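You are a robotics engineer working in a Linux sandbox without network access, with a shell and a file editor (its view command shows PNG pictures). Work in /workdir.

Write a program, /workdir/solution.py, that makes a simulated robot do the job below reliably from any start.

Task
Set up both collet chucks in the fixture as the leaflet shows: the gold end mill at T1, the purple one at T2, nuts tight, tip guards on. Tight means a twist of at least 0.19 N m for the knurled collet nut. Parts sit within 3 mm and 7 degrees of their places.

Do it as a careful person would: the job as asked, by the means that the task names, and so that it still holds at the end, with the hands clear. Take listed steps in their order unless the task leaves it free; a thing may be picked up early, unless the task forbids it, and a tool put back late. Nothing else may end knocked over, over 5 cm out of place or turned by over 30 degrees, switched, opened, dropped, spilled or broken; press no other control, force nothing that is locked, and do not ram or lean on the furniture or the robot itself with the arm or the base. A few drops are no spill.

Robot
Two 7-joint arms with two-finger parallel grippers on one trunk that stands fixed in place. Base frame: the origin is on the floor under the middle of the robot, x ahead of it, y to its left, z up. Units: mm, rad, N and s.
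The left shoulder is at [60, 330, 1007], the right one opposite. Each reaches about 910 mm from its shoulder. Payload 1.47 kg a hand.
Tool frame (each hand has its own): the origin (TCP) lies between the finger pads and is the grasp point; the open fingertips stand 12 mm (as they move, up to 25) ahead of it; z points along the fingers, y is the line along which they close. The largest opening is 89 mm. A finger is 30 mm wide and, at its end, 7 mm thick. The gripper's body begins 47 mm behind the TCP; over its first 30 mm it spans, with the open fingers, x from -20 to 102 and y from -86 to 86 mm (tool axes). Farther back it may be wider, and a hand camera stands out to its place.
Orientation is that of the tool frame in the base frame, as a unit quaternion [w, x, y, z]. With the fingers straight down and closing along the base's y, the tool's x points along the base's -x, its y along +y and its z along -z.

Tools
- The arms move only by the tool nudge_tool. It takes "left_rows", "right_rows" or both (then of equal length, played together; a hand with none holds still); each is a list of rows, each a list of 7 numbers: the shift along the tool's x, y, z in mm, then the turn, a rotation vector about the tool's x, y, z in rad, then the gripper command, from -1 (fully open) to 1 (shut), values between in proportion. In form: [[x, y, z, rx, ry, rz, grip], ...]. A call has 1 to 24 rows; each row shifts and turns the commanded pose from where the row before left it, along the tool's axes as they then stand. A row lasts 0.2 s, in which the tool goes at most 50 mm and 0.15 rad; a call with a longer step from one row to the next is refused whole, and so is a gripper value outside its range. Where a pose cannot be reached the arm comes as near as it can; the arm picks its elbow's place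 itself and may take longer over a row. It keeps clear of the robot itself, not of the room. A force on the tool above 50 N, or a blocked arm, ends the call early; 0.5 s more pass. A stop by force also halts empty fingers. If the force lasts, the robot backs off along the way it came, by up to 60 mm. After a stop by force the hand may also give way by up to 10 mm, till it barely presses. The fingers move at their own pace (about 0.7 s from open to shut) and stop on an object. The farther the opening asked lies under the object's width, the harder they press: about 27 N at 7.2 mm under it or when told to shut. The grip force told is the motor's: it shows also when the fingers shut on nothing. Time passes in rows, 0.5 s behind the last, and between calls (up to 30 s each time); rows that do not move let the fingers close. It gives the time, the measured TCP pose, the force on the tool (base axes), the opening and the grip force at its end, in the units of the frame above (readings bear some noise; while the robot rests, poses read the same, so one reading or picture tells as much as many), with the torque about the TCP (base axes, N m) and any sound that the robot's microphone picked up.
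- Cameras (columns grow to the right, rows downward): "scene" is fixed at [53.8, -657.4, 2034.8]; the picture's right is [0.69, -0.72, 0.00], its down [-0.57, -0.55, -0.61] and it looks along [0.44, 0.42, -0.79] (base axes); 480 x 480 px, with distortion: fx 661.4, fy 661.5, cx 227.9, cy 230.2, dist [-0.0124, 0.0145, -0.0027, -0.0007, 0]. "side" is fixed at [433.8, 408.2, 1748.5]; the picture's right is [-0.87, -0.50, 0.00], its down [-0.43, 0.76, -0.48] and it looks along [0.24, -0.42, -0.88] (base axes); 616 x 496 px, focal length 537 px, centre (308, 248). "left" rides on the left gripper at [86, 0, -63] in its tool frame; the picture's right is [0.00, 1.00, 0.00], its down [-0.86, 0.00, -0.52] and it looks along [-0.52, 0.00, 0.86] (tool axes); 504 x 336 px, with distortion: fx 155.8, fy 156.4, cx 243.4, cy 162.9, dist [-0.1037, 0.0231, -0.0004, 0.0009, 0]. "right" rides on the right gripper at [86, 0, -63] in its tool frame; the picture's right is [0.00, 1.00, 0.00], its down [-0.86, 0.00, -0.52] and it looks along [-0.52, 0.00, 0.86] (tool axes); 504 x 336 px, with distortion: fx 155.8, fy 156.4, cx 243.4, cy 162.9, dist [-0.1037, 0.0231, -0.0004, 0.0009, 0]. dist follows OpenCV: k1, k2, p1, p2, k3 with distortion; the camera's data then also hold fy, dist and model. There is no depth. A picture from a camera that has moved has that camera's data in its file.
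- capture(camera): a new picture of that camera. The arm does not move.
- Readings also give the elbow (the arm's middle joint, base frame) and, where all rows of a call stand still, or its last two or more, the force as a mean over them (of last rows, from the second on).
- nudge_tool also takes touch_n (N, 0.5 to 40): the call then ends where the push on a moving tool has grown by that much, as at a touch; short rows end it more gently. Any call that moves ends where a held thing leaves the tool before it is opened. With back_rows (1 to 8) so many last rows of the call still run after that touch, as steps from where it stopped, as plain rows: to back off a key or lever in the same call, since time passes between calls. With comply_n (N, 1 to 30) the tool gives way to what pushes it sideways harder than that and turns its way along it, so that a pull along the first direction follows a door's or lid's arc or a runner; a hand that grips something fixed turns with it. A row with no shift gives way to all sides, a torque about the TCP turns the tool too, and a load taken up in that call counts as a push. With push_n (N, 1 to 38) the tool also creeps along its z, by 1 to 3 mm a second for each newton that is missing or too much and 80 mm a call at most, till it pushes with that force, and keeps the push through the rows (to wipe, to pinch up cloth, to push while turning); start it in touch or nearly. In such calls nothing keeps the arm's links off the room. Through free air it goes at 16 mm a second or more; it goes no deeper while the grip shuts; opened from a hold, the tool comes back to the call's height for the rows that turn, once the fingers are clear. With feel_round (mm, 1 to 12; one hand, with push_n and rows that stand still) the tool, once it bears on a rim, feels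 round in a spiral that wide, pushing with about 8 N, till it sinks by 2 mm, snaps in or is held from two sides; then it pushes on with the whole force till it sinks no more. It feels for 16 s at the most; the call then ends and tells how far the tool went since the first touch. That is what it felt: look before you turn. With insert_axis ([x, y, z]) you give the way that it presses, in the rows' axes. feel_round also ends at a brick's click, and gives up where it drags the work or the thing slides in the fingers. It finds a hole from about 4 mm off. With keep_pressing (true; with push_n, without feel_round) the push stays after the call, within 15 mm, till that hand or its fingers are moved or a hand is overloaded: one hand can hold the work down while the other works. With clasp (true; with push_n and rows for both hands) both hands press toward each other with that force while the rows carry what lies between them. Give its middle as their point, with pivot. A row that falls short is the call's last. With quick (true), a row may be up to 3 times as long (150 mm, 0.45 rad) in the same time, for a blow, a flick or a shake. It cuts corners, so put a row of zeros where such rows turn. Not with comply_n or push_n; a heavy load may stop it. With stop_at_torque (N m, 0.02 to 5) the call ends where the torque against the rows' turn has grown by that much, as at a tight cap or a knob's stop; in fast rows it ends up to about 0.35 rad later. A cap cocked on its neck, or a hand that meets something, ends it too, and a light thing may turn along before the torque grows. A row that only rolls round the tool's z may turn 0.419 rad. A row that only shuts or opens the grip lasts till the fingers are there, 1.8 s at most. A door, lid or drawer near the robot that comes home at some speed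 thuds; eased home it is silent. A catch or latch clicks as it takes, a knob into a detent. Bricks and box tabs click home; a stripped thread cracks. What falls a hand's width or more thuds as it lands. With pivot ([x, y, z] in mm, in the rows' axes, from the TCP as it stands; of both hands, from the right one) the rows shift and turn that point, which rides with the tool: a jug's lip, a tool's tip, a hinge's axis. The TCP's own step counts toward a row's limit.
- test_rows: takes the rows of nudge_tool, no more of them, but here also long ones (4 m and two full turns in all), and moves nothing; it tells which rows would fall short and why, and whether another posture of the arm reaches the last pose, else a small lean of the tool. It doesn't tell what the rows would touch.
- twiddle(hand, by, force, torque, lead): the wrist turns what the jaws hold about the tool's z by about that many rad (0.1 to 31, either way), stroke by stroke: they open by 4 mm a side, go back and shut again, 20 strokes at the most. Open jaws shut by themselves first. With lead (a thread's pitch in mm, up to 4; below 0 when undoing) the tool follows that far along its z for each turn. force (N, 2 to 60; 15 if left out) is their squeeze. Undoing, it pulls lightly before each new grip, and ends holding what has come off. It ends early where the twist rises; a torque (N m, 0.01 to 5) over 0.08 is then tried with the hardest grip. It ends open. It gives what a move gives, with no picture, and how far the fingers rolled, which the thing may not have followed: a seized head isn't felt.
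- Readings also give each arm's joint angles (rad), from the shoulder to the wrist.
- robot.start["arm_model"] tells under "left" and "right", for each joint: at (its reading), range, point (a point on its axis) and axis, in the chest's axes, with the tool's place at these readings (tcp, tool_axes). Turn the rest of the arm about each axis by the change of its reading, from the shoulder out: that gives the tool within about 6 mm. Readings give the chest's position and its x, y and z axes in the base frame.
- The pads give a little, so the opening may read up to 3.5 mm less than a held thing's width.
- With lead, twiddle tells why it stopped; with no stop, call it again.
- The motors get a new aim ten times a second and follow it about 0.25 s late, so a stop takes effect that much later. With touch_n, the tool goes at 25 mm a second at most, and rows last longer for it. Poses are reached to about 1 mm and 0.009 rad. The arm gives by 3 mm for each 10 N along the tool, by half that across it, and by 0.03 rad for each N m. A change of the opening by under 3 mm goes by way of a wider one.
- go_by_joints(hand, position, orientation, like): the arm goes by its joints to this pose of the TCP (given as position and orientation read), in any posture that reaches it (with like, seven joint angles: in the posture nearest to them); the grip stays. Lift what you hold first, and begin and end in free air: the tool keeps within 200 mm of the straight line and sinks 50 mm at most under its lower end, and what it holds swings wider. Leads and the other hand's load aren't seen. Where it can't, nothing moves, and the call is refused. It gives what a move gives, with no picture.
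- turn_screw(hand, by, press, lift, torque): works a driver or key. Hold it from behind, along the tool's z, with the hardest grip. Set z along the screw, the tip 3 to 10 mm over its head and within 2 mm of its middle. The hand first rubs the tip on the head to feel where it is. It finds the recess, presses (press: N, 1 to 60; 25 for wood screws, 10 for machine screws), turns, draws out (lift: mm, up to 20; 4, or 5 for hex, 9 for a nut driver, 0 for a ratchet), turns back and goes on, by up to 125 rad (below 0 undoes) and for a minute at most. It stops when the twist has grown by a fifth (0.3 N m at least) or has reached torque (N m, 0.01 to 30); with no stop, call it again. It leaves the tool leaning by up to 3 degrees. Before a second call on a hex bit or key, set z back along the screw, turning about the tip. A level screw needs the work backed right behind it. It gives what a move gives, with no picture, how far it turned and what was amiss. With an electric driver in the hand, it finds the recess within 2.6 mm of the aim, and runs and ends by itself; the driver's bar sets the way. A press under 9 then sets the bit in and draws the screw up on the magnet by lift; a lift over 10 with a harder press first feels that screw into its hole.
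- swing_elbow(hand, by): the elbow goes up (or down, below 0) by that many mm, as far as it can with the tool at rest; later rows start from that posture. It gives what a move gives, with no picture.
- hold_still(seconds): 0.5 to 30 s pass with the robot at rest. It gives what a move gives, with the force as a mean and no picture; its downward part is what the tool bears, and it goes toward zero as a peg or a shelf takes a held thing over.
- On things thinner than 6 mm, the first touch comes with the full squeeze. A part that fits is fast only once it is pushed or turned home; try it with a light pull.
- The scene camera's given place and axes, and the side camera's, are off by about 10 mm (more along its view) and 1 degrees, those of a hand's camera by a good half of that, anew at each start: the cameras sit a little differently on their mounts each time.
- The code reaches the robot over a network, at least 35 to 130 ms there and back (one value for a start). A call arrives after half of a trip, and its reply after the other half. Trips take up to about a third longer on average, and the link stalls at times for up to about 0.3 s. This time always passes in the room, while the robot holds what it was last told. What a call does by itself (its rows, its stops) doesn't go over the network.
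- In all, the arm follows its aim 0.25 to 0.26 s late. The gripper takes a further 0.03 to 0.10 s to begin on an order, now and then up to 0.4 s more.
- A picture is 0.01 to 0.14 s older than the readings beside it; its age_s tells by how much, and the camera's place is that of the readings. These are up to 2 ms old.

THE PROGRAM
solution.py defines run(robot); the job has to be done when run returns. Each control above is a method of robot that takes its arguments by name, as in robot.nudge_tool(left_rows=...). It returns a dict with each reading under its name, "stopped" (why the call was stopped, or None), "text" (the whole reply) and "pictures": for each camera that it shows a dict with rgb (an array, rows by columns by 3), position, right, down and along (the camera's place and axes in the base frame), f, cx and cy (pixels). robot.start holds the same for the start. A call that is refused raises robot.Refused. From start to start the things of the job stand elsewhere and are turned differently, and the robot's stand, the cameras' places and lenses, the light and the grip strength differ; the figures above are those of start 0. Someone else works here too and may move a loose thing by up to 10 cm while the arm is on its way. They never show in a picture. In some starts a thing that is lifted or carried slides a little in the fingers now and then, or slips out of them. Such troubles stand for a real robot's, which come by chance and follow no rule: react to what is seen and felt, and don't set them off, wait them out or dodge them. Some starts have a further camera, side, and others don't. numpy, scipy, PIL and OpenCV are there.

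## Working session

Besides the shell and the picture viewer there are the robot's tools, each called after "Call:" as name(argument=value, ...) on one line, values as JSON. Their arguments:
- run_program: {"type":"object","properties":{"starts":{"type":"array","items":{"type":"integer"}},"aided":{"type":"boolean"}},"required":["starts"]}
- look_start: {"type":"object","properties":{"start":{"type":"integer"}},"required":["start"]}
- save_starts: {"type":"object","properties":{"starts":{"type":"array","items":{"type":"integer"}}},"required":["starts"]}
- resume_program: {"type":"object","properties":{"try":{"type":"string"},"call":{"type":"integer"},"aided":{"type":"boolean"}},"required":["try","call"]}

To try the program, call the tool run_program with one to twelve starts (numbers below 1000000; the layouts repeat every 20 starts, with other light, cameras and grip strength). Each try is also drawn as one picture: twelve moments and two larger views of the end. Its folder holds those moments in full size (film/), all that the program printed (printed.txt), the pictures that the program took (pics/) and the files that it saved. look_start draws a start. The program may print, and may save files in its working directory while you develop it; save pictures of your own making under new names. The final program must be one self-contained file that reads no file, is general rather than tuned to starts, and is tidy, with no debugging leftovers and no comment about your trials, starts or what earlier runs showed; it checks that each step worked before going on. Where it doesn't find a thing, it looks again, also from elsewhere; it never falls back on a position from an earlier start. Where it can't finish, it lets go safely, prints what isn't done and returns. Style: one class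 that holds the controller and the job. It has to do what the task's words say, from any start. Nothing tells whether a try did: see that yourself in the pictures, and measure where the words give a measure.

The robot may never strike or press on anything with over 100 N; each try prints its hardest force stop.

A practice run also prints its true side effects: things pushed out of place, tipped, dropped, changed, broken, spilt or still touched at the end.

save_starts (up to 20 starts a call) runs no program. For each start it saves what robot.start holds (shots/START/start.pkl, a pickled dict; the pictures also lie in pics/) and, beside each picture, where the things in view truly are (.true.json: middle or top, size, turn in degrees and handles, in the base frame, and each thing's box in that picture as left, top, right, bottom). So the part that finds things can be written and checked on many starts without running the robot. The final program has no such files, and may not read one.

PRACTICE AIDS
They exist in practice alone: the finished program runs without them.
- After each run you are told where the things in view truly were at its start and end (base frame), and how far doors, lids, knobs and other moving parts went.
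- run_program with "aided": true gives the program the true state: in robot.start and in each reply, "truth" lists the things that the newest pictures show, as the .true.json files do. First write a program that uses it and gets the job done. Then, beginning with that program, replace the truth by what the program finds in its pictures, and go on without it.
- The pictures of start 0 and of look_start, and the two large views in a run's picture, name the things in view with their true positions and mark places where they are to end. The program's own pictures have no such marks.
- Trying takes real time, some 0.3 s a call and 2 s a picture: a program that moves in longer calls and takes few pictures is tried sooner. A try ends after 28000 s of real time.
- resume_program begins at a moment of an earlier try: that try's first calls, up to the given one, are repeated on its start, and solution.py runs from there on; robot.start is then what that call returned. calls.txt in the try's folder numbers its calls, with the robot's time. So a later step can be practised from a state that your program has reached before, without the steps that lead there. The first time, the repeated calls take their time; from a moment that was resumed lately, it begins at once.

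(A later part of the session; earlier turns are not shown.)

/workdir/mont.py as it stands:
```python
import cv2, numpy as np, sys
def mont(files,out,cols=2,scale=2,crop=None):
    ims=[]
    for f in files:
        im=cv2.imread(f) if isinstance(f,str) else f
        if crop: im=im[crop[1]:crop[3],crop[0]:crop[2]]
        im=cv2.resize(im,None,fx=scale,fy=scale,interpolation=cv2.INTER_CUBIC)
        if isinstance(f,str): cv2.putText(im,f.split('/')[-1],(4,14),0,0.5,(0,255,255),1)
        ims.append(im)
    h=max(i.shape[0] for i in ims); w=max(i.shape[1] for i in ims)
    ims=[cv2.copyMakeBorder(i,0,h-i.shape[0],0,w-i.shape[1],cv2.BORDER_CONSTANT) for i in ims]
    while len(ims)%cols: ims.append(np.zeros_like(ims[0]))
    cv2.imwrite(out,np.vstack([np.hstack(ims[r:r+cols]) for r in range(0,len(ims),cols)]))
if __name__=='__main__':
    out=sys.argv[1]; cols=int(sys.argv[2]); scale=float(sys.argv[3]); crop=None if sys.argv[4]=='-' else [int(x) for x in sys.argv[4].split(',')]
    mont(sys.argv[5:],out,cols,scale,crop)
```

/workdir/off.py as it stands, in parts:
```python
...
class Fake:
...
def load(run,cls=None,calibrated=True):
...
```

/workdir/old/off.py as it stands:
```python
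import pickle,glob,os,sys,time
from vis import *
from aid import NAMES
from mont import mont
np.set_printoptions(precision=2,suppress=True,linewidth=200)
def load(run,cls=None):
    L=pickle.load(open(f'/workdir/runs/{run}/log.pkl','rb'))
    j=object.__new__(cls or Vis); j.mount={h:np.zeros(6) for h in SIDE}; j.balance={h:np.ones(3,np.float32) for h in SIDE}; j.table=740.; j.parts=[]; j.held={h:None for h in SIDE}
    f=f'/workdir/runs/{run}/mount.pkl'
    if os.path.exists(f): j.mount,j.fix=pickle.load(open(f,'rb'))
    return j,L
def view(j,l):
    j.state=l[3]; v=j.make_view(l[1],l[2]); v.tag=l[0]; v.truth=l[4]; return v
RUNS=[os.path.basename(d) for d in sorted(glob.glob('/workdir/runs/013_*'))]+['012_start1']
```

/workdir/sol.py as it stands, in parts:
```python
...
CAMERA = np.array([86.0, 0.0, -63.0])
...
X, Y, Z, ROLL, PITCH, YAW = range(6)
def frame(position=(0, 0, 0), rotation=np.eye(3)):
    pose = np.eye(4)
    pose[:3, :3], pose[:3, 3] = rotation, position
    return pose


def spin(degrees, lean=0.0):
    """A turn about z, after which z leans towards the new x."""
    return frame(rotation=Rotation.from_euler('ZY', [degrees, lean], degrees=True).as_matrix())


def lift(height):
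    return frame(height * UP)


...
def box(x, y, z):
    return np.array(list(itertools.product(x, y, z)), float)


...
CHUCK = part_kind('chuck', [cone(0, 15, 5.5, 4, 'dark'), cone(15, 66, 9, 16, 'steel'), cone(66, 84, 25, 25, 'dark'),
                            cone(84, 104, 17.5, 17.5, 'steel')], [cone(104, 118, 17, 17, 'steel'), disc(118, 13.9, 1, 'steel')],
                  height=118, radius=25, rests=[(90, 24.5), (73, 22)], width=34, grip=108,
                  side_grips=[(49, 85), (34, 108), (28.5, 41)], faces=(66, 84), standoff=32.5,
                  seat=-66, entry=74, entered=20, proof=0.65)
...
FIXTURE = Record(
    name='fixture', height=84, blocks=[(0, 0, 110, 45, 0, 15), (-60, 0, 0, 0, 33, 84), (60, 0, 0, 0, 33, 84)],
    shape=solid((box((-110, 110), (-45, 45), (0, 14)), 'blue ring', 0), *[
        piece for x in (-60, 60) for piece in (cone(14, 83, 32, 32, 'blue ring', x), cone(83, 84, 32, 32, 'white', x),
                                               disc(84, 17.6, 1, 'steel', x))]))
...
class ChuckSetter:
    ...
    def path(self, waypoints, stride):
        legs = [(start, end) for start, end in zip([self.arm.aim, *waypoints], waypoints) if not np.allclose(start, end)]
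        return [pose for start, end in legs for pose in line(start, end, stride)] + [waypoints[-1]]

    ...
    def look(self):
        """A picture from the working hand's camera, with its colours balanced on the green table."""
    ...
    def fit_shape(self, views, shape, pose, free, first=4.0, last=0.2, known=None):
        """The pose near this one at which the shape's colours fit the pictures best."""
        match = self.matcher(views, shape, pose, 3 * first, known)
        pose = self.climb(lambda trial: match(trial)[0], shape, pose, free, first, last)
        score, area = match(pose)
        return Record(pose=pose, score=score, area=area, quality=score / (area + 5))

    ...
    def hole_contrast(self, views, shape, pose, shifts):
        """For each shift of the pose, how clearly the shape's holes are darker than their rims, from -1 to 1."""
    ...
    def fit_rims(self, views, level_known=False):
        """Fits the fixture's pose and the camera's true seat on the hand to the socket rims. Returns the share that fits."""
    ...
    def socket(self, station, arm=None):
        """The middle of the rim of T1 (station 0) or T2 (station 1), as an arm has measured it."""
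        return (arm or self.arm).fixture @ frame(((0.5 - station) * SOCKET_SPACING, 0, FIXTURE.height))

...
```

Call:
run_program(starts=[90,91,92,93,94,95,96,97,98,99,100,101])

```text
start 90: the program ran to its end; ended at 862 s after 483 calls; force stops 0; side effects: none; picture: runs/049_start90/film.png
truly, at the start (base frame, mm): collet chuck middle [674.0, 300.0, 807.0], turned 0.0 degrees; yellow ringed collet middle [640.0, -202.0, 758.0], turned 75.0 degrees; gold coated end mill middle [734.0, -326.0, 779.0], turned 112.0 degrees; yellow tip guard middle [538.0, -319.0, 752.0], turned 98.0 degrees; collet chuck middle [716.0, 220.0, 807.0], turned 42.0 degrees; blue ringed collet middle [639.0, -405.0, 758.0], turned 61.0 degrees; purple coated end mill middle [755.0, -378.0, 782.0], turned 152.0 degrees; blue tip guard middle [517.0, -251.0, 752.0], turned 100.0 degrees; knurled collet nut middle [577.0, 98.0, 751.0], turned 122.0 degrees; knurled collet nut middle [577.0, 203.0, 751.0], turned 67.0 degrees; chuck stand middle [695.0, 260.0, 777.0], turned -62.0 degrees
truly, at the end (base frame, mm): collet chuck middle [723.0, -114.0, 817.0], turned -91.0 degrees; yellow ringed collet middle [723.0, 4.0, 868.0], turned 88.0 degrees; gold coated end mill middle [723.0, 4.0, 883.0], turned 125.0 degrees; yellow tip guard middle [723.0, 4.0, 906.0], turned 125.0 degrees; collet chuck middle [723.0, 5.0, 817.0], turned -92.0 degrees; blue ringed collet middle [722.0, -114.0, 868.0], turned 86.0 degrees; purple coated end mill middle [723.0, -114.0, 886.0], turned 175.0 degrees; blue tip guard middle [722.0, -114.0, 913.0], turned 110.0 degrees; knurled collet nut middle [723.0, -114.0, 876.0], turned 99.0 degrees; knurled collet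 nut middle [723.0, 5.0, 876.0], turned 49.0 degrees; chuck stand middle [695.0, 260.0, 777.0], turned -62.0 degrees; end mill stand middle [744.0, -352.0, 755.0], turned -68.0 degrees

start 91: the program ran to its end; ended at 853 s after 480 calls; force stops 0; side effects: none; picture: runs/049_start91/film.png
truly, at the start (base frame, mm): collet chuck middle [704.0, 236.0, 807.0], turned -16.0 degrees; yellow ringed collet middle [687.0, -223.0, 758.0], turned 93.0 degrees; gold coated end mill middle [701.0, -343.0, 779.0], turned 92.0 degrees; yellow tip guard middle [579.0, -338.0, 752.0], turned 124.0 degrees; collet chuck middle [722.0, 147.0, 807.0], turned 26.0 degrees; blue ringed collet middle [607.0, -245.0, 758.0], turned 123.0 degrees; purple coated end mill middle [702.0, -399.0, 782.0], turned 132.0 degrees; blue tip guard middle [534.0, -398.0, 752.0], turned 96.0 degrees; knurled collet nut middle [539.0, 74.0, 751.0], turned 70.0 degrees; knurled collet nut middle [591.0, 310.0, 751.0], turned 62.0 degrees; chuck stand middle [713.0, 191.0, 777.0], turned -78.0 degrees
truly, at the end (base frame, mm): collet chuck middle [723.0, -115.0, 817.0], turned -92.0 degrees; yellow ringed collet middle [723.0, 6.0, 868.0], turned 104.0 degrees; gold coated end mill middle [723.0, 6.0, 883.0], turned 118.0 degrees; yellow tip guard middle [723.0, 6.0, 906.0], turned 152.0 degrees; collet chuck middle [723.0, 6.0, 817.0], turned -92.0 degrees; blue ringed collet middle [724.0, -115.0, 868.0], turned 118.0 degrees; purple coated end mill middle [724.0, -115.0, 886.0], turned 147.0 degrees; blue tip guard middle [723.0, -115.0, 913.0], turned 127.0 degrees; knurled collet nut middle [723.0, -115.0, 876.0], turned 55.0 degrees; knurled collet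 nut middle [723.0, 6.0, 876.0], turned 41.0 degrees; end mill stand middle [701.0, -370.0, 755.0], turned -89.0 degrees; chuck stand middle [713.0, 191.0, 777.0], turned -78.0 degrees

start 92: the program ran to its end; ended at 1231 s after 737 calls; force stops 0; side effects: none; picture: runs/049_start92/film.png
truly, at the start (base frame, mm): collet chuck middle [683.0, 281.0, 807.0], turned -5.0 degrees; yellow ringed collet middle [545.0, -166.0, 758.0], turned 75.0 degrees; gold coated end mill middle [750.0, -254.0, 779.0], turned 122.0 degrees; yellow tip guard middle [590.0, -239.0, 752.0], turned 90.0 degrees; collet chuck middle [718.0, 199.0, 807.0], turned 37.0 degrees; blue ringed collet middle [645.0, -247.0, 758.0], turned 65.0 degrees; purple coated end mill middle [780.0, -302.0, 782.0], turned 162.0 degrees; blue tip guard middle [580.0, -374.0, 752.0], turned 98.0 degrees; knurled collet nut middle [581.0, 192.0, 751.0], turned 92.0 degrees; knurled collet nut middle [533.0, 124.0, 751.0], turned 105.0 degrees; chuck stand middle [701.0, 240.0, 777.0], turned -67.0 degrees
truly, at the end (base frame, mm): collet chuck middle [723.0, -115.0, 817.0], turned -92.0 degrees; yellow ringed collet middle [194.0, -68.0, 58.0], turned 19.0 degrees; gold coated end mill middle [750.0, -254.0, 779.0], turned 122.0 degrees; yellow tip guard middle [590.0, -239.0, 752.0], turned 90.0 degrees; collet chuck middle [723.0, 4.0, 817.0], turned -90.0 degrees; blue ringed collet middle [723.0, -114.0, 868.0], turned 59.0 degrees; purple coated end mill middle [723.0, -114.0, 886.0], turned -165.0 degrees; blue tip guard middle [723.0, -114.0, 913.0], turned 123.0 degrees; knurled collet nut middle [581.0, 192.0, 751.0], turned 92.0 degrees; knurled collet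 nut middle [723.0, -115.0, 876.0], turned 81.0 degrees; chuck stand middle [701.0, 240.0, 777.0], turned -67.0 degrees; end mill stand middle [765.0, -278.0, 755.0], turned -58.0 degrees
stopped in row 11 (right hand): the held thing left the tool; the commanded pose is now the measured one
the yellow collet is not on its station
no yellow collet was found
no yellow collet was found
no yellow collet was found
no yellow collet was found
no yellow collet was found
no yellow collet was found
no yellow collet was found
no yellow collet was found
no yellow collet was found
stopped in row 6 (right hand): the held thing left the tool; the commanded pose is now the measured one
the blue collet is not on its station
Not done: T1 yellow collet, T1 gold end mill, T1 nut, T1 nut tight, T1 yellow tip guard

start 93: the program ran to its end; ended at 942 s after 569 calls; force stops 0; side effects: none; picture: runs/049_start93/film.png
truly, at the start (base frame, mm): collet chuck middle [689.0, 226.0, 807.0], turned -44.0 degrees; yellow ringed collet middle [661.0, -195.0, 758.0], turned 126.0 degrees; gold coated end mill middle [742.0, -284.0, 779.0], turned 65.0 degrees; yellow tip guard middle [601.0, -342.0, 752.0], turned 56.0 degrees; collet chuck middle [663.0, 140.0, 807.0], turned -2.0 degrees; blue ringed collet middle [719.0, -220.0, 758.0], turned 91.0 degrees; purple coated end mill middle [718.0, -334.0, 782.0], turned 105.0 degrees; blue tip guard middle [640.0, -337.0, 752.0], turned 63.0 degrees; knurled collet nut middle [546.0, 152.0, 751.0], turned 91.0 degrees; knurled collet nut middle [552.0, 285.0, 751.0], turned 110.0 degrees; red tape gun middle [717.0, 774.0, 769.0], turned 10.0 degrees
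truly, at the end (base frame, mm): collet chuck middle [723.0, -116.0, 817.0], turned -92.0 degrees; yellow ringed collet middle [723.0, 6.0, 868.0], turned 133.0 degrees; gold coated end mill middle [724.0, 6.0, 883.0], turned 106.0 degrees; yellow tip guard middle [724.0, 6.0, 906.0], turned -76.0 degrees; collet chuck middle [723.0, 6.0, 817.0], turned -92.0 degrees; blue ringed collet middle [724.0, -116.0, 868.0], turned 28.0 degrees; purple coated end mill middle [724.0, -116.0, 886.0], turned 118.0 degrees; blue tip guard middle [724.0, -116.0, 913.0], turned 82.0 degrees; knurled collet nut middle [723.0, 6.0, 876.0], turned 88.0 degrees; knurled collet nut middle [723.0, -116.0, 876.0], turned 81.0 degrees; chuck stand middle [676.0, 183.0, 777.0], turned -106.0 degrees; end mill stand middle [730.0, -309.0, 755.0], turned -115.0 degrees
the blue collet slipped out of the fingers
the blue collet is not on its station
stopped in row 12 (right hand): the held thing left the tool; the commanded pose is now the measured one
the yellow tip guard is not on its station

start 94: the program ran to its end; ended at 833 s after 481 calls; force stops 0; side effects: none; picture: runs/049_start94/film.png
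truly, at the start (base frame, mm): collet chuck middle [705.0, 298.0, 807.0], turned 3.0 degrees; yellow ringed collet middle [574.0, -166.0, 758.0], turned 92.0 degrees; gold coated end mill middle [750.0, -363.0, 779.0], turned 62.0 degrees; yellow tip guard middle [621.0, -207.0, 752.0], turned 62.0 degrees; collet chuck middle [751.0, 221.0, 807.0], turned 45.0 degrees; blue ringed collet middle [668.0, -257.0, 758.0], turned 54.0 degrees; purple coated end mill middle [723.0, -413.0, 782.0], turned 102.0 degrees; blue tip guard middle [618.0, -295.0, 752.0], turned 70.0 degrees; knurled collet nut middle [608.0, 53.0, 751.0], turned 89.0 degrees; knurled collet nut middle [564.0, 183.0, 751.0], turned 86.0 degrees
truly, at the end (base frame, mm): collet chuck middle [723.0, -115.0, 817.0], turned -92.0 degrees; yellow ringed collet middle [723.0, 6.0, 868.0], turned 90.0 degrees; gold coated end mill middle [724.0, 5.0, 883.0], turned 108.0 degrees; yellow tip guard middle [723.0, 5.0, 906.0], turned 76.0 degrees; collet chuck middle [723.0, 6.0, 817.0], turned -92.0 degrees; blue ringed collet middle [724.0, -115.0, 868.0], turned 58.0 degrees; purple coated end mill middle [724.0, -115.0, 886.0], turned 124.0 degrees; blue tip guard middle [723.0, -114.0, 913.0], turned 93.0 degrees; knurled collet nut middle [723.0, -115.0, 876.0], turned 71.0 degrees; knurled collet nut middle [723.0, 6.0, 876.0], turned 79.0 degrees; chuck stand middle [728.0, 260.0, 777.0], turned -59.0 degrees; end mill stand middle [736.0, -387.0, 755.0], turned -118.0 degrees

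start 95: the program ran to its end; ended at 790 s after 464 calls; force stops 0; side effects: none; picture: runs/049_start95/film.png
truly, at the start (base frame, mm): collet chuck middle [702.0, 326.0, 807.0], turned -28.0 degrees; yellow ringed collet middle [566.0, -199.0, 758.0], turned 102.0 degrees; gold coated end mill middle [766.0, -236.0, 779.0], turned 104.0 degrees; yellow tip guard middle [635.0, -214.0, 752.0], turned 63.0 degrees; collet chuck middle [702.0, 236.0, 807.0], turned 14.0 degrees; blue ringed collet middle [733.0, -366.0, 758.0], turned 75.0 degrees; purple coated end mill middle [780.0, -291.0, 782.0], turned 144.0 degrees; blue tip guard middle [641.0, -283.0, 752.0], turned 119.0 degrees; knurled collet nut middle [564.0, 110.0, 751.0], turned 104.0 degrees; knurled collet nut middle [703.0, 128.0, 751.0], turned 112.0 degrees; chuck stand middle [702.0, 281.0, 777.0], turned -90.0 degrees
truly, at the end (base frame, mm): collet chuck middle [723.0, -115.0, 817.0], turned -92.0 degrees; yellow ringed collet middle [724.0, 5.0, 868.0], turned 118.0 degrees; gold coated end mill middle [724.0, 5.0, 883.0], turned 124.0 degrees; yellow tip guard middle [725.0, 5.0, 906.0], turned 80.0 degrees; collet chuck middle [723.0, 5.0, 817.0], turned -92.0 degrees; blue ringed collet middle [723.0, -116.0, 868.0], turned 71.0 degrees; purple coated end mill middle [723.0, -116.0, 886.0], turned 159.0 degrees; blue tip guard middle [723.0, -115.0, 913.0], turned 130.0 degrees; knurled collet nut middle [723.0, 5.0, 876.0], turned 108.0 degrees; knurled collet nut middle [723.0, -115.0, 876.0], turned 118.0 degrees; chuck stand middle [702.0, 281.0, 777.0], turned -90.0 degrees; end mill stand middle [772.0, -263.0, 755.0], turned -76.0 degrees

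start 96: the program ran to its end; ended at 867 s after 478 calls; force stops 0; side effects: none; picture: runs/049_start96/film.png
truly, at the start (base frame, mm): collet chuck middle [687.0, 313.0, 807.0], turned 4.0 degrees; yellow ringed collet middle [551.0, -171.0, 758.0], turned 80.0 degrees; gold coated end mill middle [767.0, -305.0, 779.0], turned 103.0 degrees; yellow tip guard middle [592.0, -234.0, 752.0], turned 85.0 degrees; collet chuck middle [735.0, 237.0, 807.0], turned 46.0 degrees; blue ringed collet middle [701.0, -392.0, 758.0], turned 62.0 degrees; purple coated end mill middle [780.0, -359.0, 782.0], turned 143.0 degrees; blue tip guard middle [658.0, -231.0, 752.0], turned 53.0 degrees; knurled collet nut middle [600.0, 69.0, 751.0], turned 76.0 degrees; knurled collet nut middle [696.0, 133.0, 751.0], turned 98.0 degrees; red tape gun middle [717.0, 774.0, 769.0], turned 10.0 degrees
truly, at the end (base frame, mm): collet chuck middle [723.0, -115.0, 817.0], turned -92.0 degrees; yellow ringed collet middle [724.0, 5.0, 868.0], turned 88.0 degrees; gold coated end mill middle [724.0, 5.0, 883.0], turned 115.0 degrees; yellow tip guard middle [724.0, 6.0, 906.0], turned 101.0 degrees; collet chuck middle [723.0, 6.0, 817.0], turned -92.0 degrees; blue ringed collet middle [723.0, -115.0, 868.0], turned 88.0 degrees; purple coated end mill middle [723.0, -115.0, 886.0], turned 165.0 degrees; blue tip guard middle [723.0, -114.0, 913.0], turned 61.0 degrees; knurled collet nut middle [723.0, -115.0, 876.0], turned 67.0 degrees; knurled collet nut middle [723.0, 6.0, 876.0], turned 61.0 degrees; chuck stand middle [711.0, 276.0, 777.0], turned -58.0 degrees; end mill stand middle [774.0, -332.0, 755.0], turned -76.0 degrees

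start 97: the program ran to its end; ended at 1139 s after 686 calls; force stops 0; side effects: none; picture: runs/049_start97/film.png
truly, at the start (base frame, mm): collet chuck middle [749.0, 284.0, 807.0], turned -47.0 degrees; yellow ringed collet middle [720.0, -263.0, 758.0], turned 126.0 degrees; gold coated end mill middle [731.0, -368.0, 779.0], turned 85.0 degrees; yellow tip guard middle [648.0, -293.0, 752.0], turned 72.0 degrees; collet chuck middle [720.0, 198.0, 807.0], turned -5.0 degrees; blue ringed collet middle [518.0, -267.0, 758.0], turned 74.0 degrees; purple coated end mill middle [727.0, -423.0, 782.0], turned 125.0 degrees; blue tip guard middle [671.0, -248.0, 752.0], turned 124.0 degrees; knurled collet nut middle [543.0, 157.0, 751.0], turned 56.0 degrees; knurled collet nut middle [543.0, 239.0, 751.0], turned 107.0 degrees; chuck stand middle [734.0, 241.0, 777.0], turned -109.0 degrees
truly, at the end (base frame, mm): collet chuck middle [723.0, 6.0, 817.0], turned -92.0 degrees; yellow ringed collet middle [722.0, 6.0, 868.0], turned 148.0 degrees; gold coated end mill middle [722.0, 6.0, 883.0], turned 112.0 degrees; yellow tip guard middle [722.0, 5.0, 906.0], turned 56.0 degrees; collet chuck middle [723.0, -115.0, 817.0], turned -92.0 degrees; blue ringed collet middle [723.0, -114.0, 868.0], turned 86.0 degrees; purple coated end mill middle [722.0, -114.0, 886.0], turned 150.0 degrees; blue tip guard middle [723.0, -114.0, 913.0], turned 157.0 degrees; knurled collet nut middle [723.0, 6.0, 876.0], turned 47.0 degrees; knurled collet nut middle [723.0, -115.0, 876.0], turned 115.0 degrees; chuck stand middle [734.0, 241.0, 777.0], turned -109.0 degrees; end mill stand middle [729.0, -395.0, 755.0], turned -95.0 degrees
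stopped in row 7 (left hand): the held thing left the tool; the commanded pose is now the measured one
the chuck is not on its station
stopped in row 8 (left hand): the held thing left the tool; the commanded pose is now the measured one
the chuck is not on its station
the chuck is moving
the blue tip guard slipped out of the fingers
the blue tip guard is not on its station

start 98: the program ran to its end; ended at 901 s after 529 calls; force stops 0; side effects: none; picture: runs/049_start98/film.png
truly, at the start (base frame, mm): collet chuck middle [726.0, 285.0, 807.0], turned -30.0 degrees; yellow ringed collet middle [580.0, -176.0, 758.0], turned 56.0 degrees; gold coated end mill middle [738.0, -281.0, 779.0], turned 56.0 degrees; yellow tip guard middle [541.0, -283.0, 752.0], turned 98.0 degrees; collet chuck middle [722.0, 195.0, 807.0], turned 12.0 degrees; blue ringed collet middle [681.0, -397.0, 758.0], turned 71.0 degrees; purple coated end mill middle [707.0, -327.0, 782.0], turned 96.0 degrees; blue tip guard middle [625.0, -363.0, 752.0], turned 119.0 degrees; knurled collet nut middle [612.0, 70.0, 751.0], turned 95.0 degrees; knurled collet nut middle [553.0, 264.0, 751.0], turned 92.0 degrees
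truly, at the end (base frame, mm): collet chuck middle [723.0, -114.0, 817.0], turned -92.0 degrees; yellow ringed collet middle [723.0, 5.0, 868.0], turned 69.0 degrees; gold coated end mill middle [723.0, 5.0, 883.0], turned 56.0 degrees; yellow tip guard middle [724.0, 5.0, 906.0], turned 117.0 degrees; collet chuck middle [723.0, 5.0, 817.0], turned -92.0 degrees; blue ringed collet middle [723.0, -114.0, 868.0], turned 40.0 degrees; purple coated end mill middle [723.0, -114.0, 886.0], turned 113.0 degrees; blue tip guard middle [723.0, -114.0, 913.0], turned 132.0 degrees; knurled collet nut middle [723.0, -114.0, 876.0], turned 77.0 degrees; knurled collet nut middle [723.0, 5.0, 876.0], turned 82.0 degrees; chuck stand middle [724.0, 240.0, 777.0], turned -92.0 degrees; end mill stand middle [722.0, -304.0, 755.0], turned -124.0 degrees

start 99: the program ran to its end; ended at 938 s after 539 calls; force stops 0; side effects: none; picture: runs/049_start99/film.png
truly, at the start (base frame, mm): collet chuck middle [741.0, 270.0, 807.0], turned -16.0 degrees; yellow ringed collet middle [624.0, -234.0, 758.0], turned 100.0 degrees; gold coated end mill middle [722.0, -249.0, 779.0], turned 79.0 degrees; yellow tip guard middle [526.0, -316.0, 752.0], turned 57.0 degrees; collet chuck middle [760.0, 182.0, 807.0], turned 26.0 degrees; blue ringed collet middle [623.0, -382.0, 758.0], turned 103.0 degrees; purple coated end mill middle [712.0, -304.0, 782.0], turned 119.0 degrees; blue tip guard middle [685.0, -382.0, 752.0], turned 121.0 degrees; knurled collet nut middle [600.0, 100.0, 751.0], turned 117.0 degrees; knurled collet nut middle [552.0, 275.0, 751.0], turned 61.0 degrees
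truly, at the end (base frame, mm): collet chuck middle [723.0, -114.0, 817.0], turned -92.0 degrees; yellow ringed collet middle [724.0, 6.0, 868.0], turned 120.0 degrees; gold coated end mill middle [724.0, 6.0, 883.0], turned 112.0 degrees; yellow tip guard middle [724.0, 6.0, 906.0], turned 123.0 degrees; collet chuck middle [723.0, 6.0, 817.0], turned -89.0 degrees; blue ringed collet middle [722.0, -114.0, 868.0], turned 118.0 degrees; purple coated end mill middle [723.0, -115.0, 886.0], turned 131.0 degrees; blue tip guard middle [723.0, -114.0, 913.0], turned 143.0 degrees; knurled collet nut middle [723.0, -114.0, 876.0], turned 96.0 degrees; knurled collet nut middle [723.0, 6.0, 876.0], turned 48.0 degrees; end mill stand middle [717.0, -276.0, 755.0], turned -101.0 degrees; chuck stand middle [750.0, 226.0, 777.0], turned -78.0 degrees
stopped in row 12 (right hand): the held thing left the tool; the commanded pose is now the measured one
the yellow tip guard is not on its station

start 100: the program ran to its end; ended at 1182 s after 699 calls; force stops 0; side effects: none; picture: runs/049_start100/film.png
truly, at the start (base frame, mm): collet chuck middle [738.0, 304.0, 807.0], turned -31.0 degrees; yellow ringed collet middle [518.0, -161.0, 758.0], turned 101.0 degrees; gold coated end mill middle [781.0, -280.0, 779.0], turned 64.0 degrees; yellow tip guard middle [635.0, -163.0, 752.0], turned 75.0 degrees; collet chuck middle [732.0, 214.0, 807.0], turned 11.0 degrees; blue ringed collet middle [649.0, -376.0, 758.0], turned 120.0 degrees; purple coated end mill middle [756.0, -331.0, 782.0], turned 104.0 degrees; blue tip guard middle [576.0, -360.0, 752.0], turned 78.0 degrees; knurled collet nut middle [583.0, 102.0, 751.0], turned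 82.0 degrees; knurled collet nut middle [575.0, 280.0, 751.0], turned 75.0 degrees; chuck stand middle [735.0, 259.0, 777.0], turned -93.0 degrees
truly, at the end (base frame, mm): collet chuck middle [723.0, -114.0, 817.0], turned -92.0 degrees; yellow ringed collet middle [723.0, 6.0, 868.0], turned 102.0 degrees; gold coated end mill middle [723.0, 6.0, 883.0], turned -39.0 degrees; yellow tip guard middle [723.0, 6.0, 906.0], turned 103.0 degrees; collet chuck middle [723.0, 6.0, 817.0], turned -92.0 degrees; blue ringed collet middle [723.0, -114.0, 868.0], turned 147.0 degrees; purple coated end mill middle [723.0, -114.0, 886.0], turned 120.0 degrees; blue tip guard middle [723.0, -114.0, 913.0], turned 100.0 degrees; knurled collet nut middle [723.0, -114.0, 876.0], turned 63.0 degrees; knurled collet nut middle [723.0, 6.0, 876.0], turned 53.0 degrees; chuck stand middle [735.0, 259.0, 777.0], turned -93.0 degrees; end mill stand middle [768.0, -304.0, 755.0], turned -116.0 degrees
stopped in row 15 (right hand): the held thing left the tool; the commanded pose is now the measured one
the gold end mill is not on its station
the gold end mill did not go in
the gold end mill is not on its station
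the gold end mill is not on its station
stopped in row 11 (left hand): the held thing left the tool; the commanded pose is now the measured one
the nut is not on its station

start 101: the program ran to its end; ended at 1328 s after 724 calls; force stops 0; side effects: none; picture: runs/049_start101/film.png
truly, at the start (base frame, mm): collet chuck middle [738.0, 273.0, 807.0], turned -50.0 degrees; yellow ringed collet middle [657.0, -187.0, 758.0], turned 111.0 degrees; gold coated end mill middle [778.0, -322.0, 779.0], turned 70.0 degrees; yellow tip guard middle [605.0, -226.0, 752.0], turned 76.0 degrees; collet chuck middle [705.0, 189.0, 807.0], turned -8.0 degrees; blue ringed collet middle [606.0, -288.0, 758.0], turned 103.0 degrees; purple coated end mill middle [759.0, -374.0, 782.0], turned 110.0 degrees; blue tip guard middle [595.0, -338.0, 752.0], turned 75.0 degrees; knurled collet nut middle [569.0, 105.0, 751.0], turned 114.0 degrees; knurled collet nut middle [529.0, 232.0, 751.0], turned 97.0 degrees
truly, at the end (base frame, mm): collet chuck middle [723.0, -114.0, 817.0], turned -92.0 degrees; yellow ringed collet middle [723.0, 6.0, 868.0], turned 110.0 degrees; gold coated end mill middle [724.0, 5.0, 883.0], turned 103.0 degrees; yellow tip guard middle [723.0, 5.0, 906.0], turned 101.0 degrees; collet chuck middle [723.0, 6.0, 817.0], turned 88.0 degrees; blue ringed collet middle [606.0, -288.0, 758.0], turned 103.0 degrees; purple coated end mill middle [759.0, -374.0, 782.0], turned 110.0 degrees; blue tip guard middle [595.0, -338.0, 752.0], turned 75.0 degrees; knurled collet nut middle [723.0, 6.0, 876.0], turned 113.0 degrees; knurled collet nut middle [529.0, 232.0, 751.0], turned 97.0 degrees; chuck stand middle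 [722.0, 231.0, 777.0], turned -111.0 degrees; end mill stand middle [768.0, -348.0, 755.0], turned -110.0 degrees
the chuck is not on its station
stopped in row 10 (right hand): the force on the tool changed by as much as was asked; the commanded pose now lies on the row's line, as far along as the tool got
there is no way to grasp the chuck
there is no way to grasp the chuck
the fingers missed the chuck
the chuck is no longer where it was
stopped in row 10 (right hand): the force on the tool changed by as much as was asked; the commanded pose now lies on the row's line, as far along as the tool got
the fingers missed the chuck
stopped in row 7 (right hand): the force on the tool changed by as much as was asked; the commanded pose now lies on the row's line, as far along as the tool got
the chuck is no longer where it was
Not done: T2 chuck, T2 chuck keyed, T2 blue collet, T2 purple end mill, T2 nut, T2 nut tight, T2 blue tip guard
```

View /workdir/runs/049_start101/film.png

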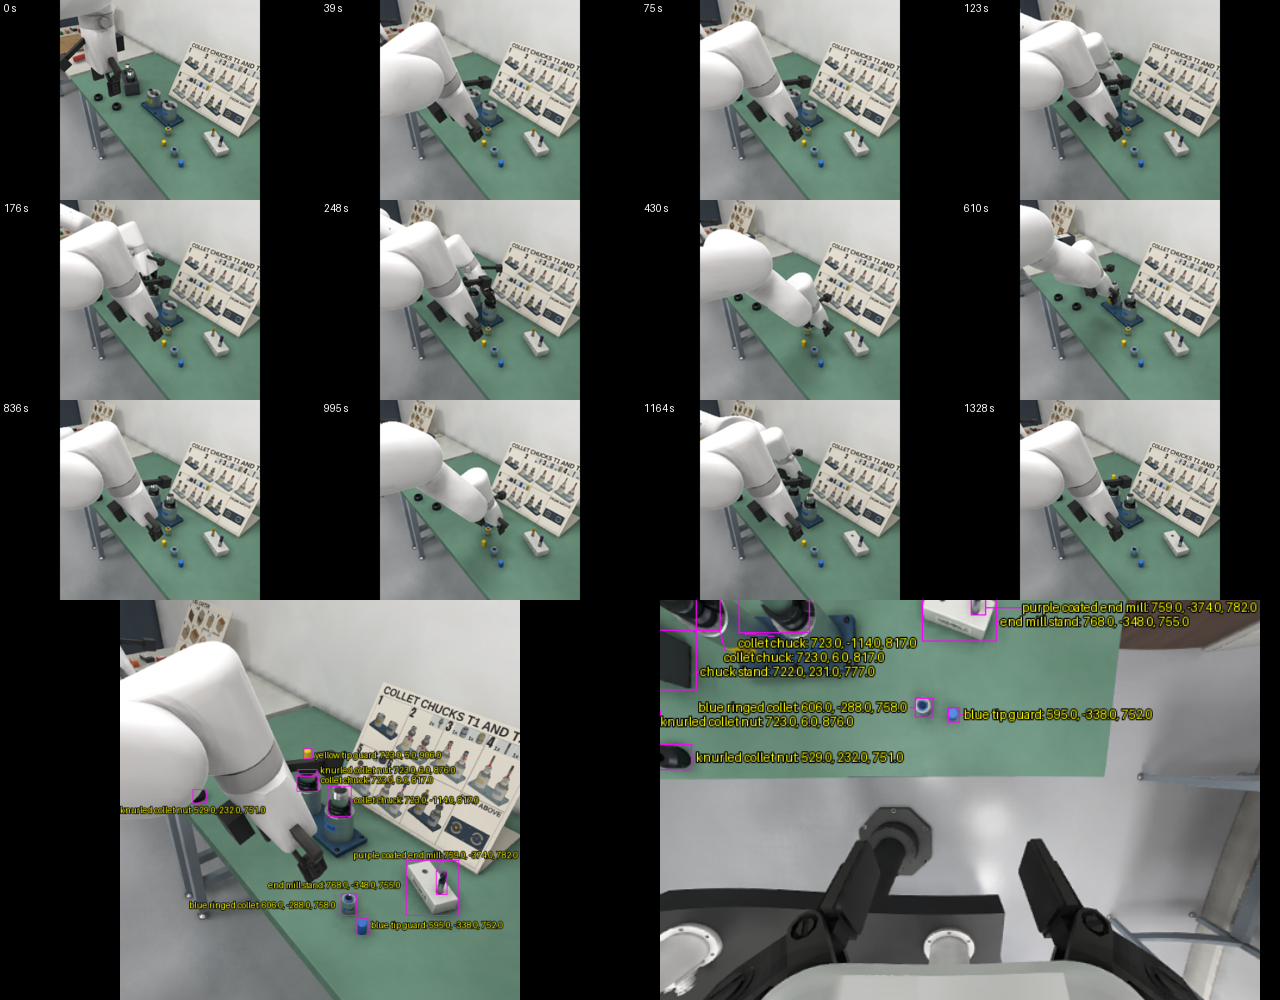

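```bash
cd /workdir; python - <<'E'
import cv2,json,glob
from mont import mont
F=sorted(glob.glob('runs/049_start101/pics/*.png'))[3:]
F=[f for f in F if '000_' not in f]
C=[l.split() for l in open('runs/049_start101/calls.txt') if 'capture' in l]
for i,(f,c) in enumerate(zip(F,C)):
    if 15<i<42: print(i,f.split('/')[-1],c[:2],json.load(open(f[:-3]+'json'))['position'])
E
sed -n 100,150p runs/049_start101/calls.txt | tr '\n' ';'
```

```text
16 071_left.png ['58', '90.5'] [753.1, 182.1, 1012.1]
17 075_left.png ['61', '92.8'] [754.5, 178.9, 1006.7]
18 077_left.png ['63', '95.7'] [754.3, 177.3, 954.9]
19 091_left.png ['74', '118.9'] [727.4, 105.6, 989.4]
20 093_left.png ['76', '121.0'] [649.2, -57.8, 988.6]
21 157_left.png ['130', '218.4'] [727.8, 104.5, 990.5]
22 160_left.png ['132', '220.5'] [647.2, -58.1, 991.3]
23 163_left.png ['135', '223.5'] [773.2, 269.4, 1015.0]
24 166_left.png ['138', '225.9'] [773.2, 270.7, 1011.9]
25 168_left.png ['140', '228.8'] [773.2, 272.0, 963.2]
26 181_left.png ['151', '253.9'] [737.6, -14.3, 996.1]
27 183_left.png ['153', '256.1'] [635.3, -163.4, 991.7]
28 187_left.png ['157', '260.8'] [684.6, 36.4, 1058.3]
29 190_left.png ['159', '262.9'] [604.4, 206.7, 1058.4]
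30 194_right.png ['163', '267.9'] [682.1, -146.0, 1058.8]
31 196_right.png ['165', '269.9'] [600.3, -317.1, 1057.9]
32 199_right.png ['167', '285.2'] [602.3, -433.5, 933.8]
33 201_right.png ['169', '287.1'] [604.6, -241.1, 932.9]
34 203_right.png ['171', '288.7'] [622.6, -321.0, 931.9]
35 205_right.png ['173', '290.7'] [588.5, -134.8, 932.7]
36 207_right.png ['175', '292.7'] [663.7, -282.6, 937.8]
37 209_right.png ['177', '294.8'] [617.5, -102.2, 940.0]
38 214_left.png ['181', '300.9'] [607.1, 192.8, 930.1]
39 216_left.png ['183', '303.6'] [533.1, 18.5, 930.2]
40 218_left.png ['185', '306.9'] [559.3, 324.5, 931.9]
41 220_left.png ['187', '309.0'] [522.5, 136.2, 927.8]
100 166.0 s nudge_tool;101 168.0 s nudge_tool;102 170.0 s nudge_tool;103 172.0 s nudge_tool;104 174.0 s nudge_tool;105 176.0 s nudge_tool;106 177.4 s nudge_tool;107 180.8 s nudge_tool;108 182.0 s nudge_tool;109 183.0 s nudge_tool;110 185.0 s nudge_tool;111 187.0 s nudge_tool;112 189.0 s nudge_tool;113 191.0 s nudge_tool;114 193.0 s nudge_tool;115 195.0 s nudge_tool;116 197.1 s nudge_tool;117 199.1 s nudge_tool;118 201.1 s nudge_tool;119 202.5 s nudge_tool;120 205.9 s nudge_tool;121 207.1 s nudge_tool;122 208.1 s nudge_tool;123 210.0 s nudge_tool;124 211.0 s nudge_tool;125 212.7 s nudge_tool;126 213.7 s nudge_tool;127 214.9 s nudge_tool;128 216.1 s nudge_tool;129 218.3 s nudge_tool;130 218.4 s capture;131 220.4 s nudge_tool;132 220.5 s capture;133 220.7 s test_rows;134 223.4 s nudge_tool;135 223.5 s capture;136 224.8 s nudge_tool;137 225.8 s nudge_tool;138 225.9 s capture;139 228.7 s nudge_tool;140 228.8 s capture;141 230.0 s nudge_tool;142 234.6 s nudge_tool;143 237.4 s nudge_tool;144 238.6 s nudge_tool;145 244.8 s nudge_tool;146 248.4 s nudge_tool;147 249.4 s nudge_tool;148 250.8 s nudge_tool;149 252.0 s nudge_tool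;150 253.8 s nudge_tool;
```

```bash
cd /workdir; python - <<'E'
import cv2,json
from mont import mont
ims=[]
for n in ('091_left','093_left','157_left','160_left','181_left','183_left'):
    im=cv2.imread(f'runs/049_start101/pics/{n}.png')[20:260,100:400]; im=cv2.resize(im,None,fx=2,fy=2,interpolation=cv2.INTER_CUBIC); cv2.putText(im,n,(4,14),0,0.5,(0,255,255),1); ims.append(im)
mont(ims,'v/a.png',2,1)
E
grep -h "inspect.* c q" runs/042*/dev.txt runs/03[5-9]*/dev.txt runs/04[3-6]*/dev.txt | awk '{print $5, ($7=="None"?"None":"ok")}' | sort -n | uniq -c | tr '\n' ';'; echo; for k in yc bc gem pem n ytg btg; do echo -n "$k: "; grep -h "inspect #[0-9]* $k q" runs/042*/dev.txt runs/03[5-9]*/dev.txt runs/04[3-6]*/dev.txt | awk '{m=$5; for(i=6;i<=8;i++) if($i>m)m=$i; print m ($10=="None"?"N":"")}' | sort -n | tr '\n' ' ' | cut -c1-200; echo; done
```

```text
      1 0.19 None;      1 0.2 None;      1 0.3 None;      1 0.31 None;      1 0.4 None;      1 0.86 ok;      2 0.92 ok;      1 0.94 ok;     14 0.95 ok;     39 0.96 ok;     47 0.97 ok;     32 0.98 ok;     19 0.99 ok;     20 1.0 ok;
yc: 0.26N 0.64 0.65 0.65 0.65 0.65 0.65 0.66 0.66 0.66 0.66 0.67 0.67 

bc: 0.33N 0.33N 0.34N 0.35N 0.63 0.63 0.64 0.65 0.65 0.65 0.65 0.65 0.66 0.66 0.67 

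gem: 0.75N 0.76N 0.76N 1.12 1.13 1.13 1.13 1.14 1.14 1.14 1.15 1.15 1.16 1.16 1.16 

pem: 0.70 0.73 0.74 0.75 0.78 0.78 0.78 0.80 0.82 0.86 0.86 

n: 0.35N 0.36N 0.44N 0.66 0.66 0.66 0.68 0.68 0.68 0.69 0.70 0.70 0.70 0.70 0.70 0.70 0.70 0.70 0.70 0.71 0.71 0.71 0.71 0.71 0.71 0.71 0.72 0.72 0.72 0.72 0.72 0.72 0.72 0.72 0.72 0.73 0.73 0.73 0.73 0.

ytg: 0.61N 0.96 0.97 0.97 0.97 0.97 0.97 0.97 0.98 0.98 0.98 0.98 

btg: 0.29N 0.92 0.93 0.93 0.94 0.94 0.94 0.94 0.95 0.95 0.95 0.95 
```

View /workdir/v/a.png

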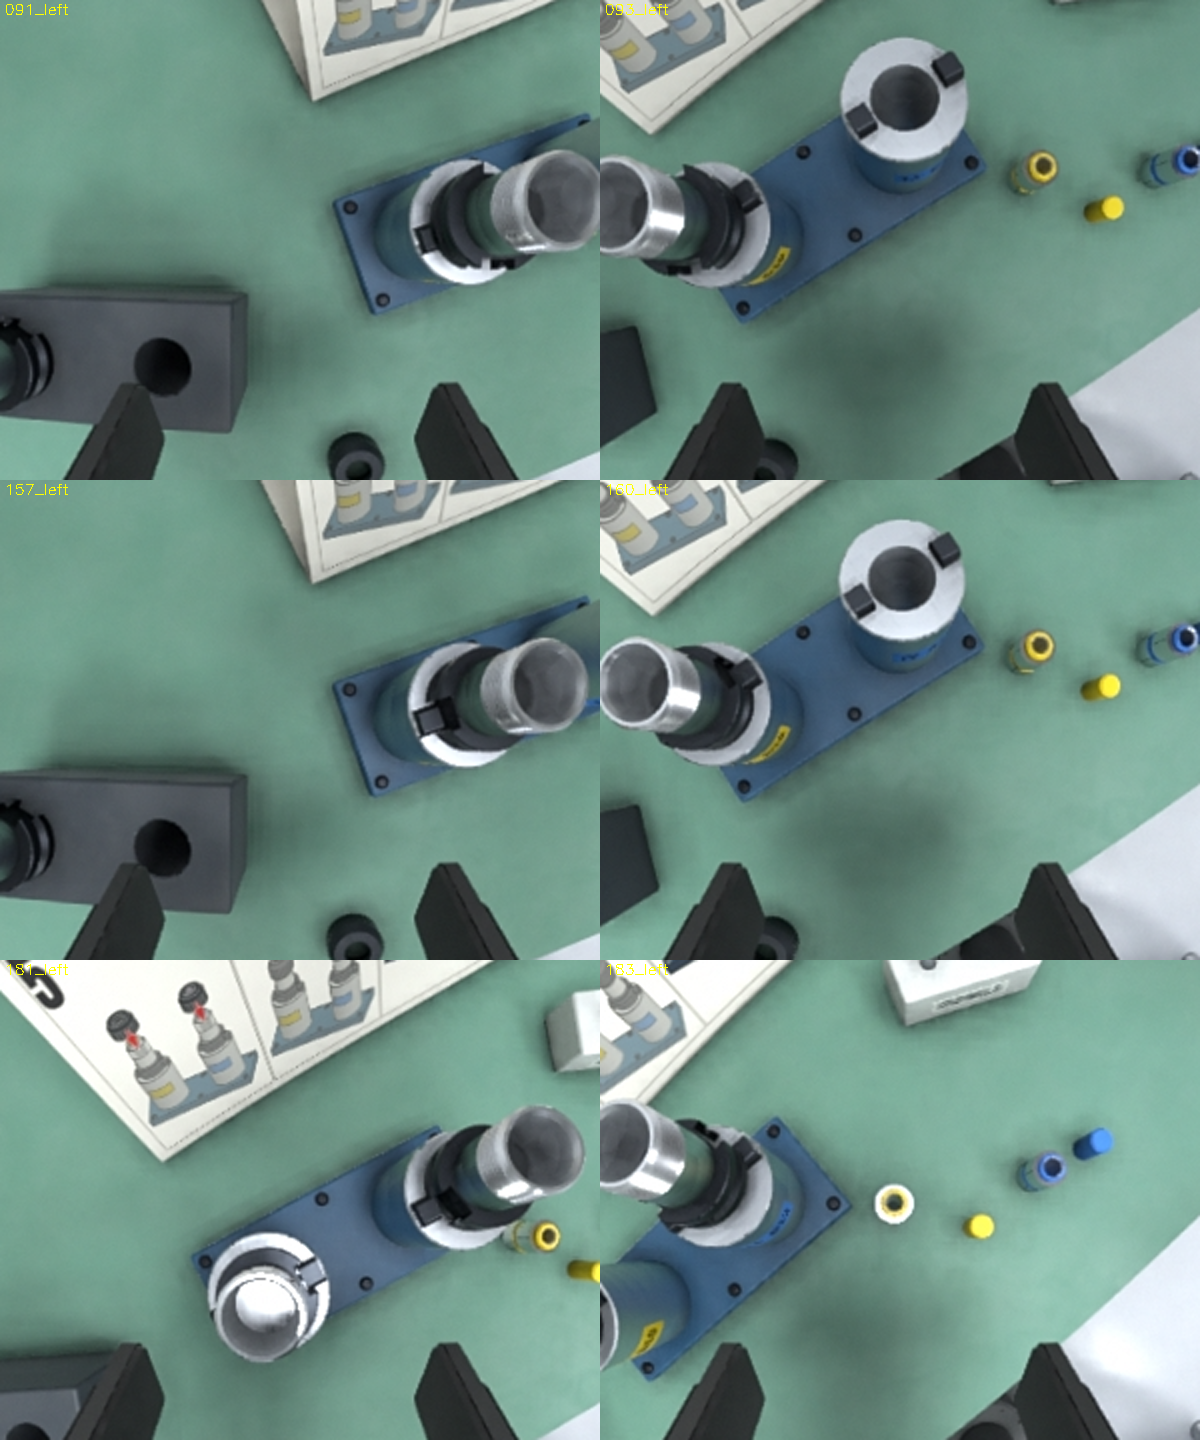

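```bash
cd /workdir; cat > t30.py <<'E'
from off import *
import json
R='runs/049_start101/pics/'
j=ChuckSetter(Fake()); j.arm=j.arms[0]
NOM=frame(CAMERA,Rotation.from_matrix(np.array([[0,1,0],[-.857,0,-.515],[-.515,0,.857]]).T).as_matrix())
def V(n):
    p=json.load(open(R+n+'.json')); p['rgb']=cv2.imread(R+n+'.png')[...,::-1].copy()
    u,_,vt=np.linalg.svd(np.array([p['right'],p['down'],p['along']],float).T); t=frame(p['position'],u@vt)@np.linalg.inv(NOM)
    x,y,z,w=Rotation.from_matrix(t[:3,:3]).as_quat()
    j.state={'left_position':t[:3,3],'left_orientation':[w,x,y,z],'left_finger_gap':88.7}; j.robot.pic=p
    return j.look()
F=[os.path.basename(f)[:-4] for f in sorted(glob.glob(R+'*left.png'))]; print(F[:9])
cal=[V(n) for n in F[2:7]]
j.arm.fixture=frame((723.5,-54.8,739.6))@spin(90)
j.arm.fixture=j.fit_shape(cal,FIXTURE.shape,j.arm.fixture,(X,Y,Z,YAW),8,.5).pose; j.fit_rims(cal)
j.arm.fixture=lift(739.6-j.arm.fixture[2,3])@j.arm.fixture; print(j.fit_rims(cal,True),j.arm.fixture[:3,3],j.arm.mount)
for names,st in ((('091_left','093_left'),0),(('157_left','160_left'),0),(('181_left','183_left'),1)):
    vs=[V(n) for n in names]; seat=j.socket(st)@lift(CHUCK.seat)
    for w in (3,8):
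        sh=box(np.arange(-w,w+1),np.arange(-w,w+1),np.arange(-4,17,.5)); c=j.hole_contrast(vs,CHUCK.crown,seat,sh); print(names,w,'%.2f'%c.max(),sh[c.argmax()],[round(float(j.hole_contrast([v],CHUCK.crown,seat,sh).max()),2) for v in vs])
E
OMP_NUM_THREADS=1 python t30.py
```

```text
['000_left', '005_left', '035_left', '037_left', '039_left', '042_left', '044_left', '056_left', '058_left']
0.8218724109362054 [723.18 -54.35 739.6 ] [-0.14 -5.95  7.37  0.01 -0.   -0.  ]
('091_left', '093_left') 3 0.97 [0. 2. 6.] [0.99, 1.0]
('091_left', '093_left') 8 0.97 [0. 2. 6.] [0.99, 1.0]
('157_left', '160_left') 3 0.98 [ 1.   0.  -1.5] [0.96, 1.0]
('157_left', '160_left') 8 0.98 [ 1.   0.  -1.5] [0.96, 1.0]
('181_left', '183_left') 3 0.52 [ 3.  -1.   8.5] [0.84, 0.8]
('181_left', '183_left') 8 0.91 [7. 0. 5.] [1.0, 0.93]
```

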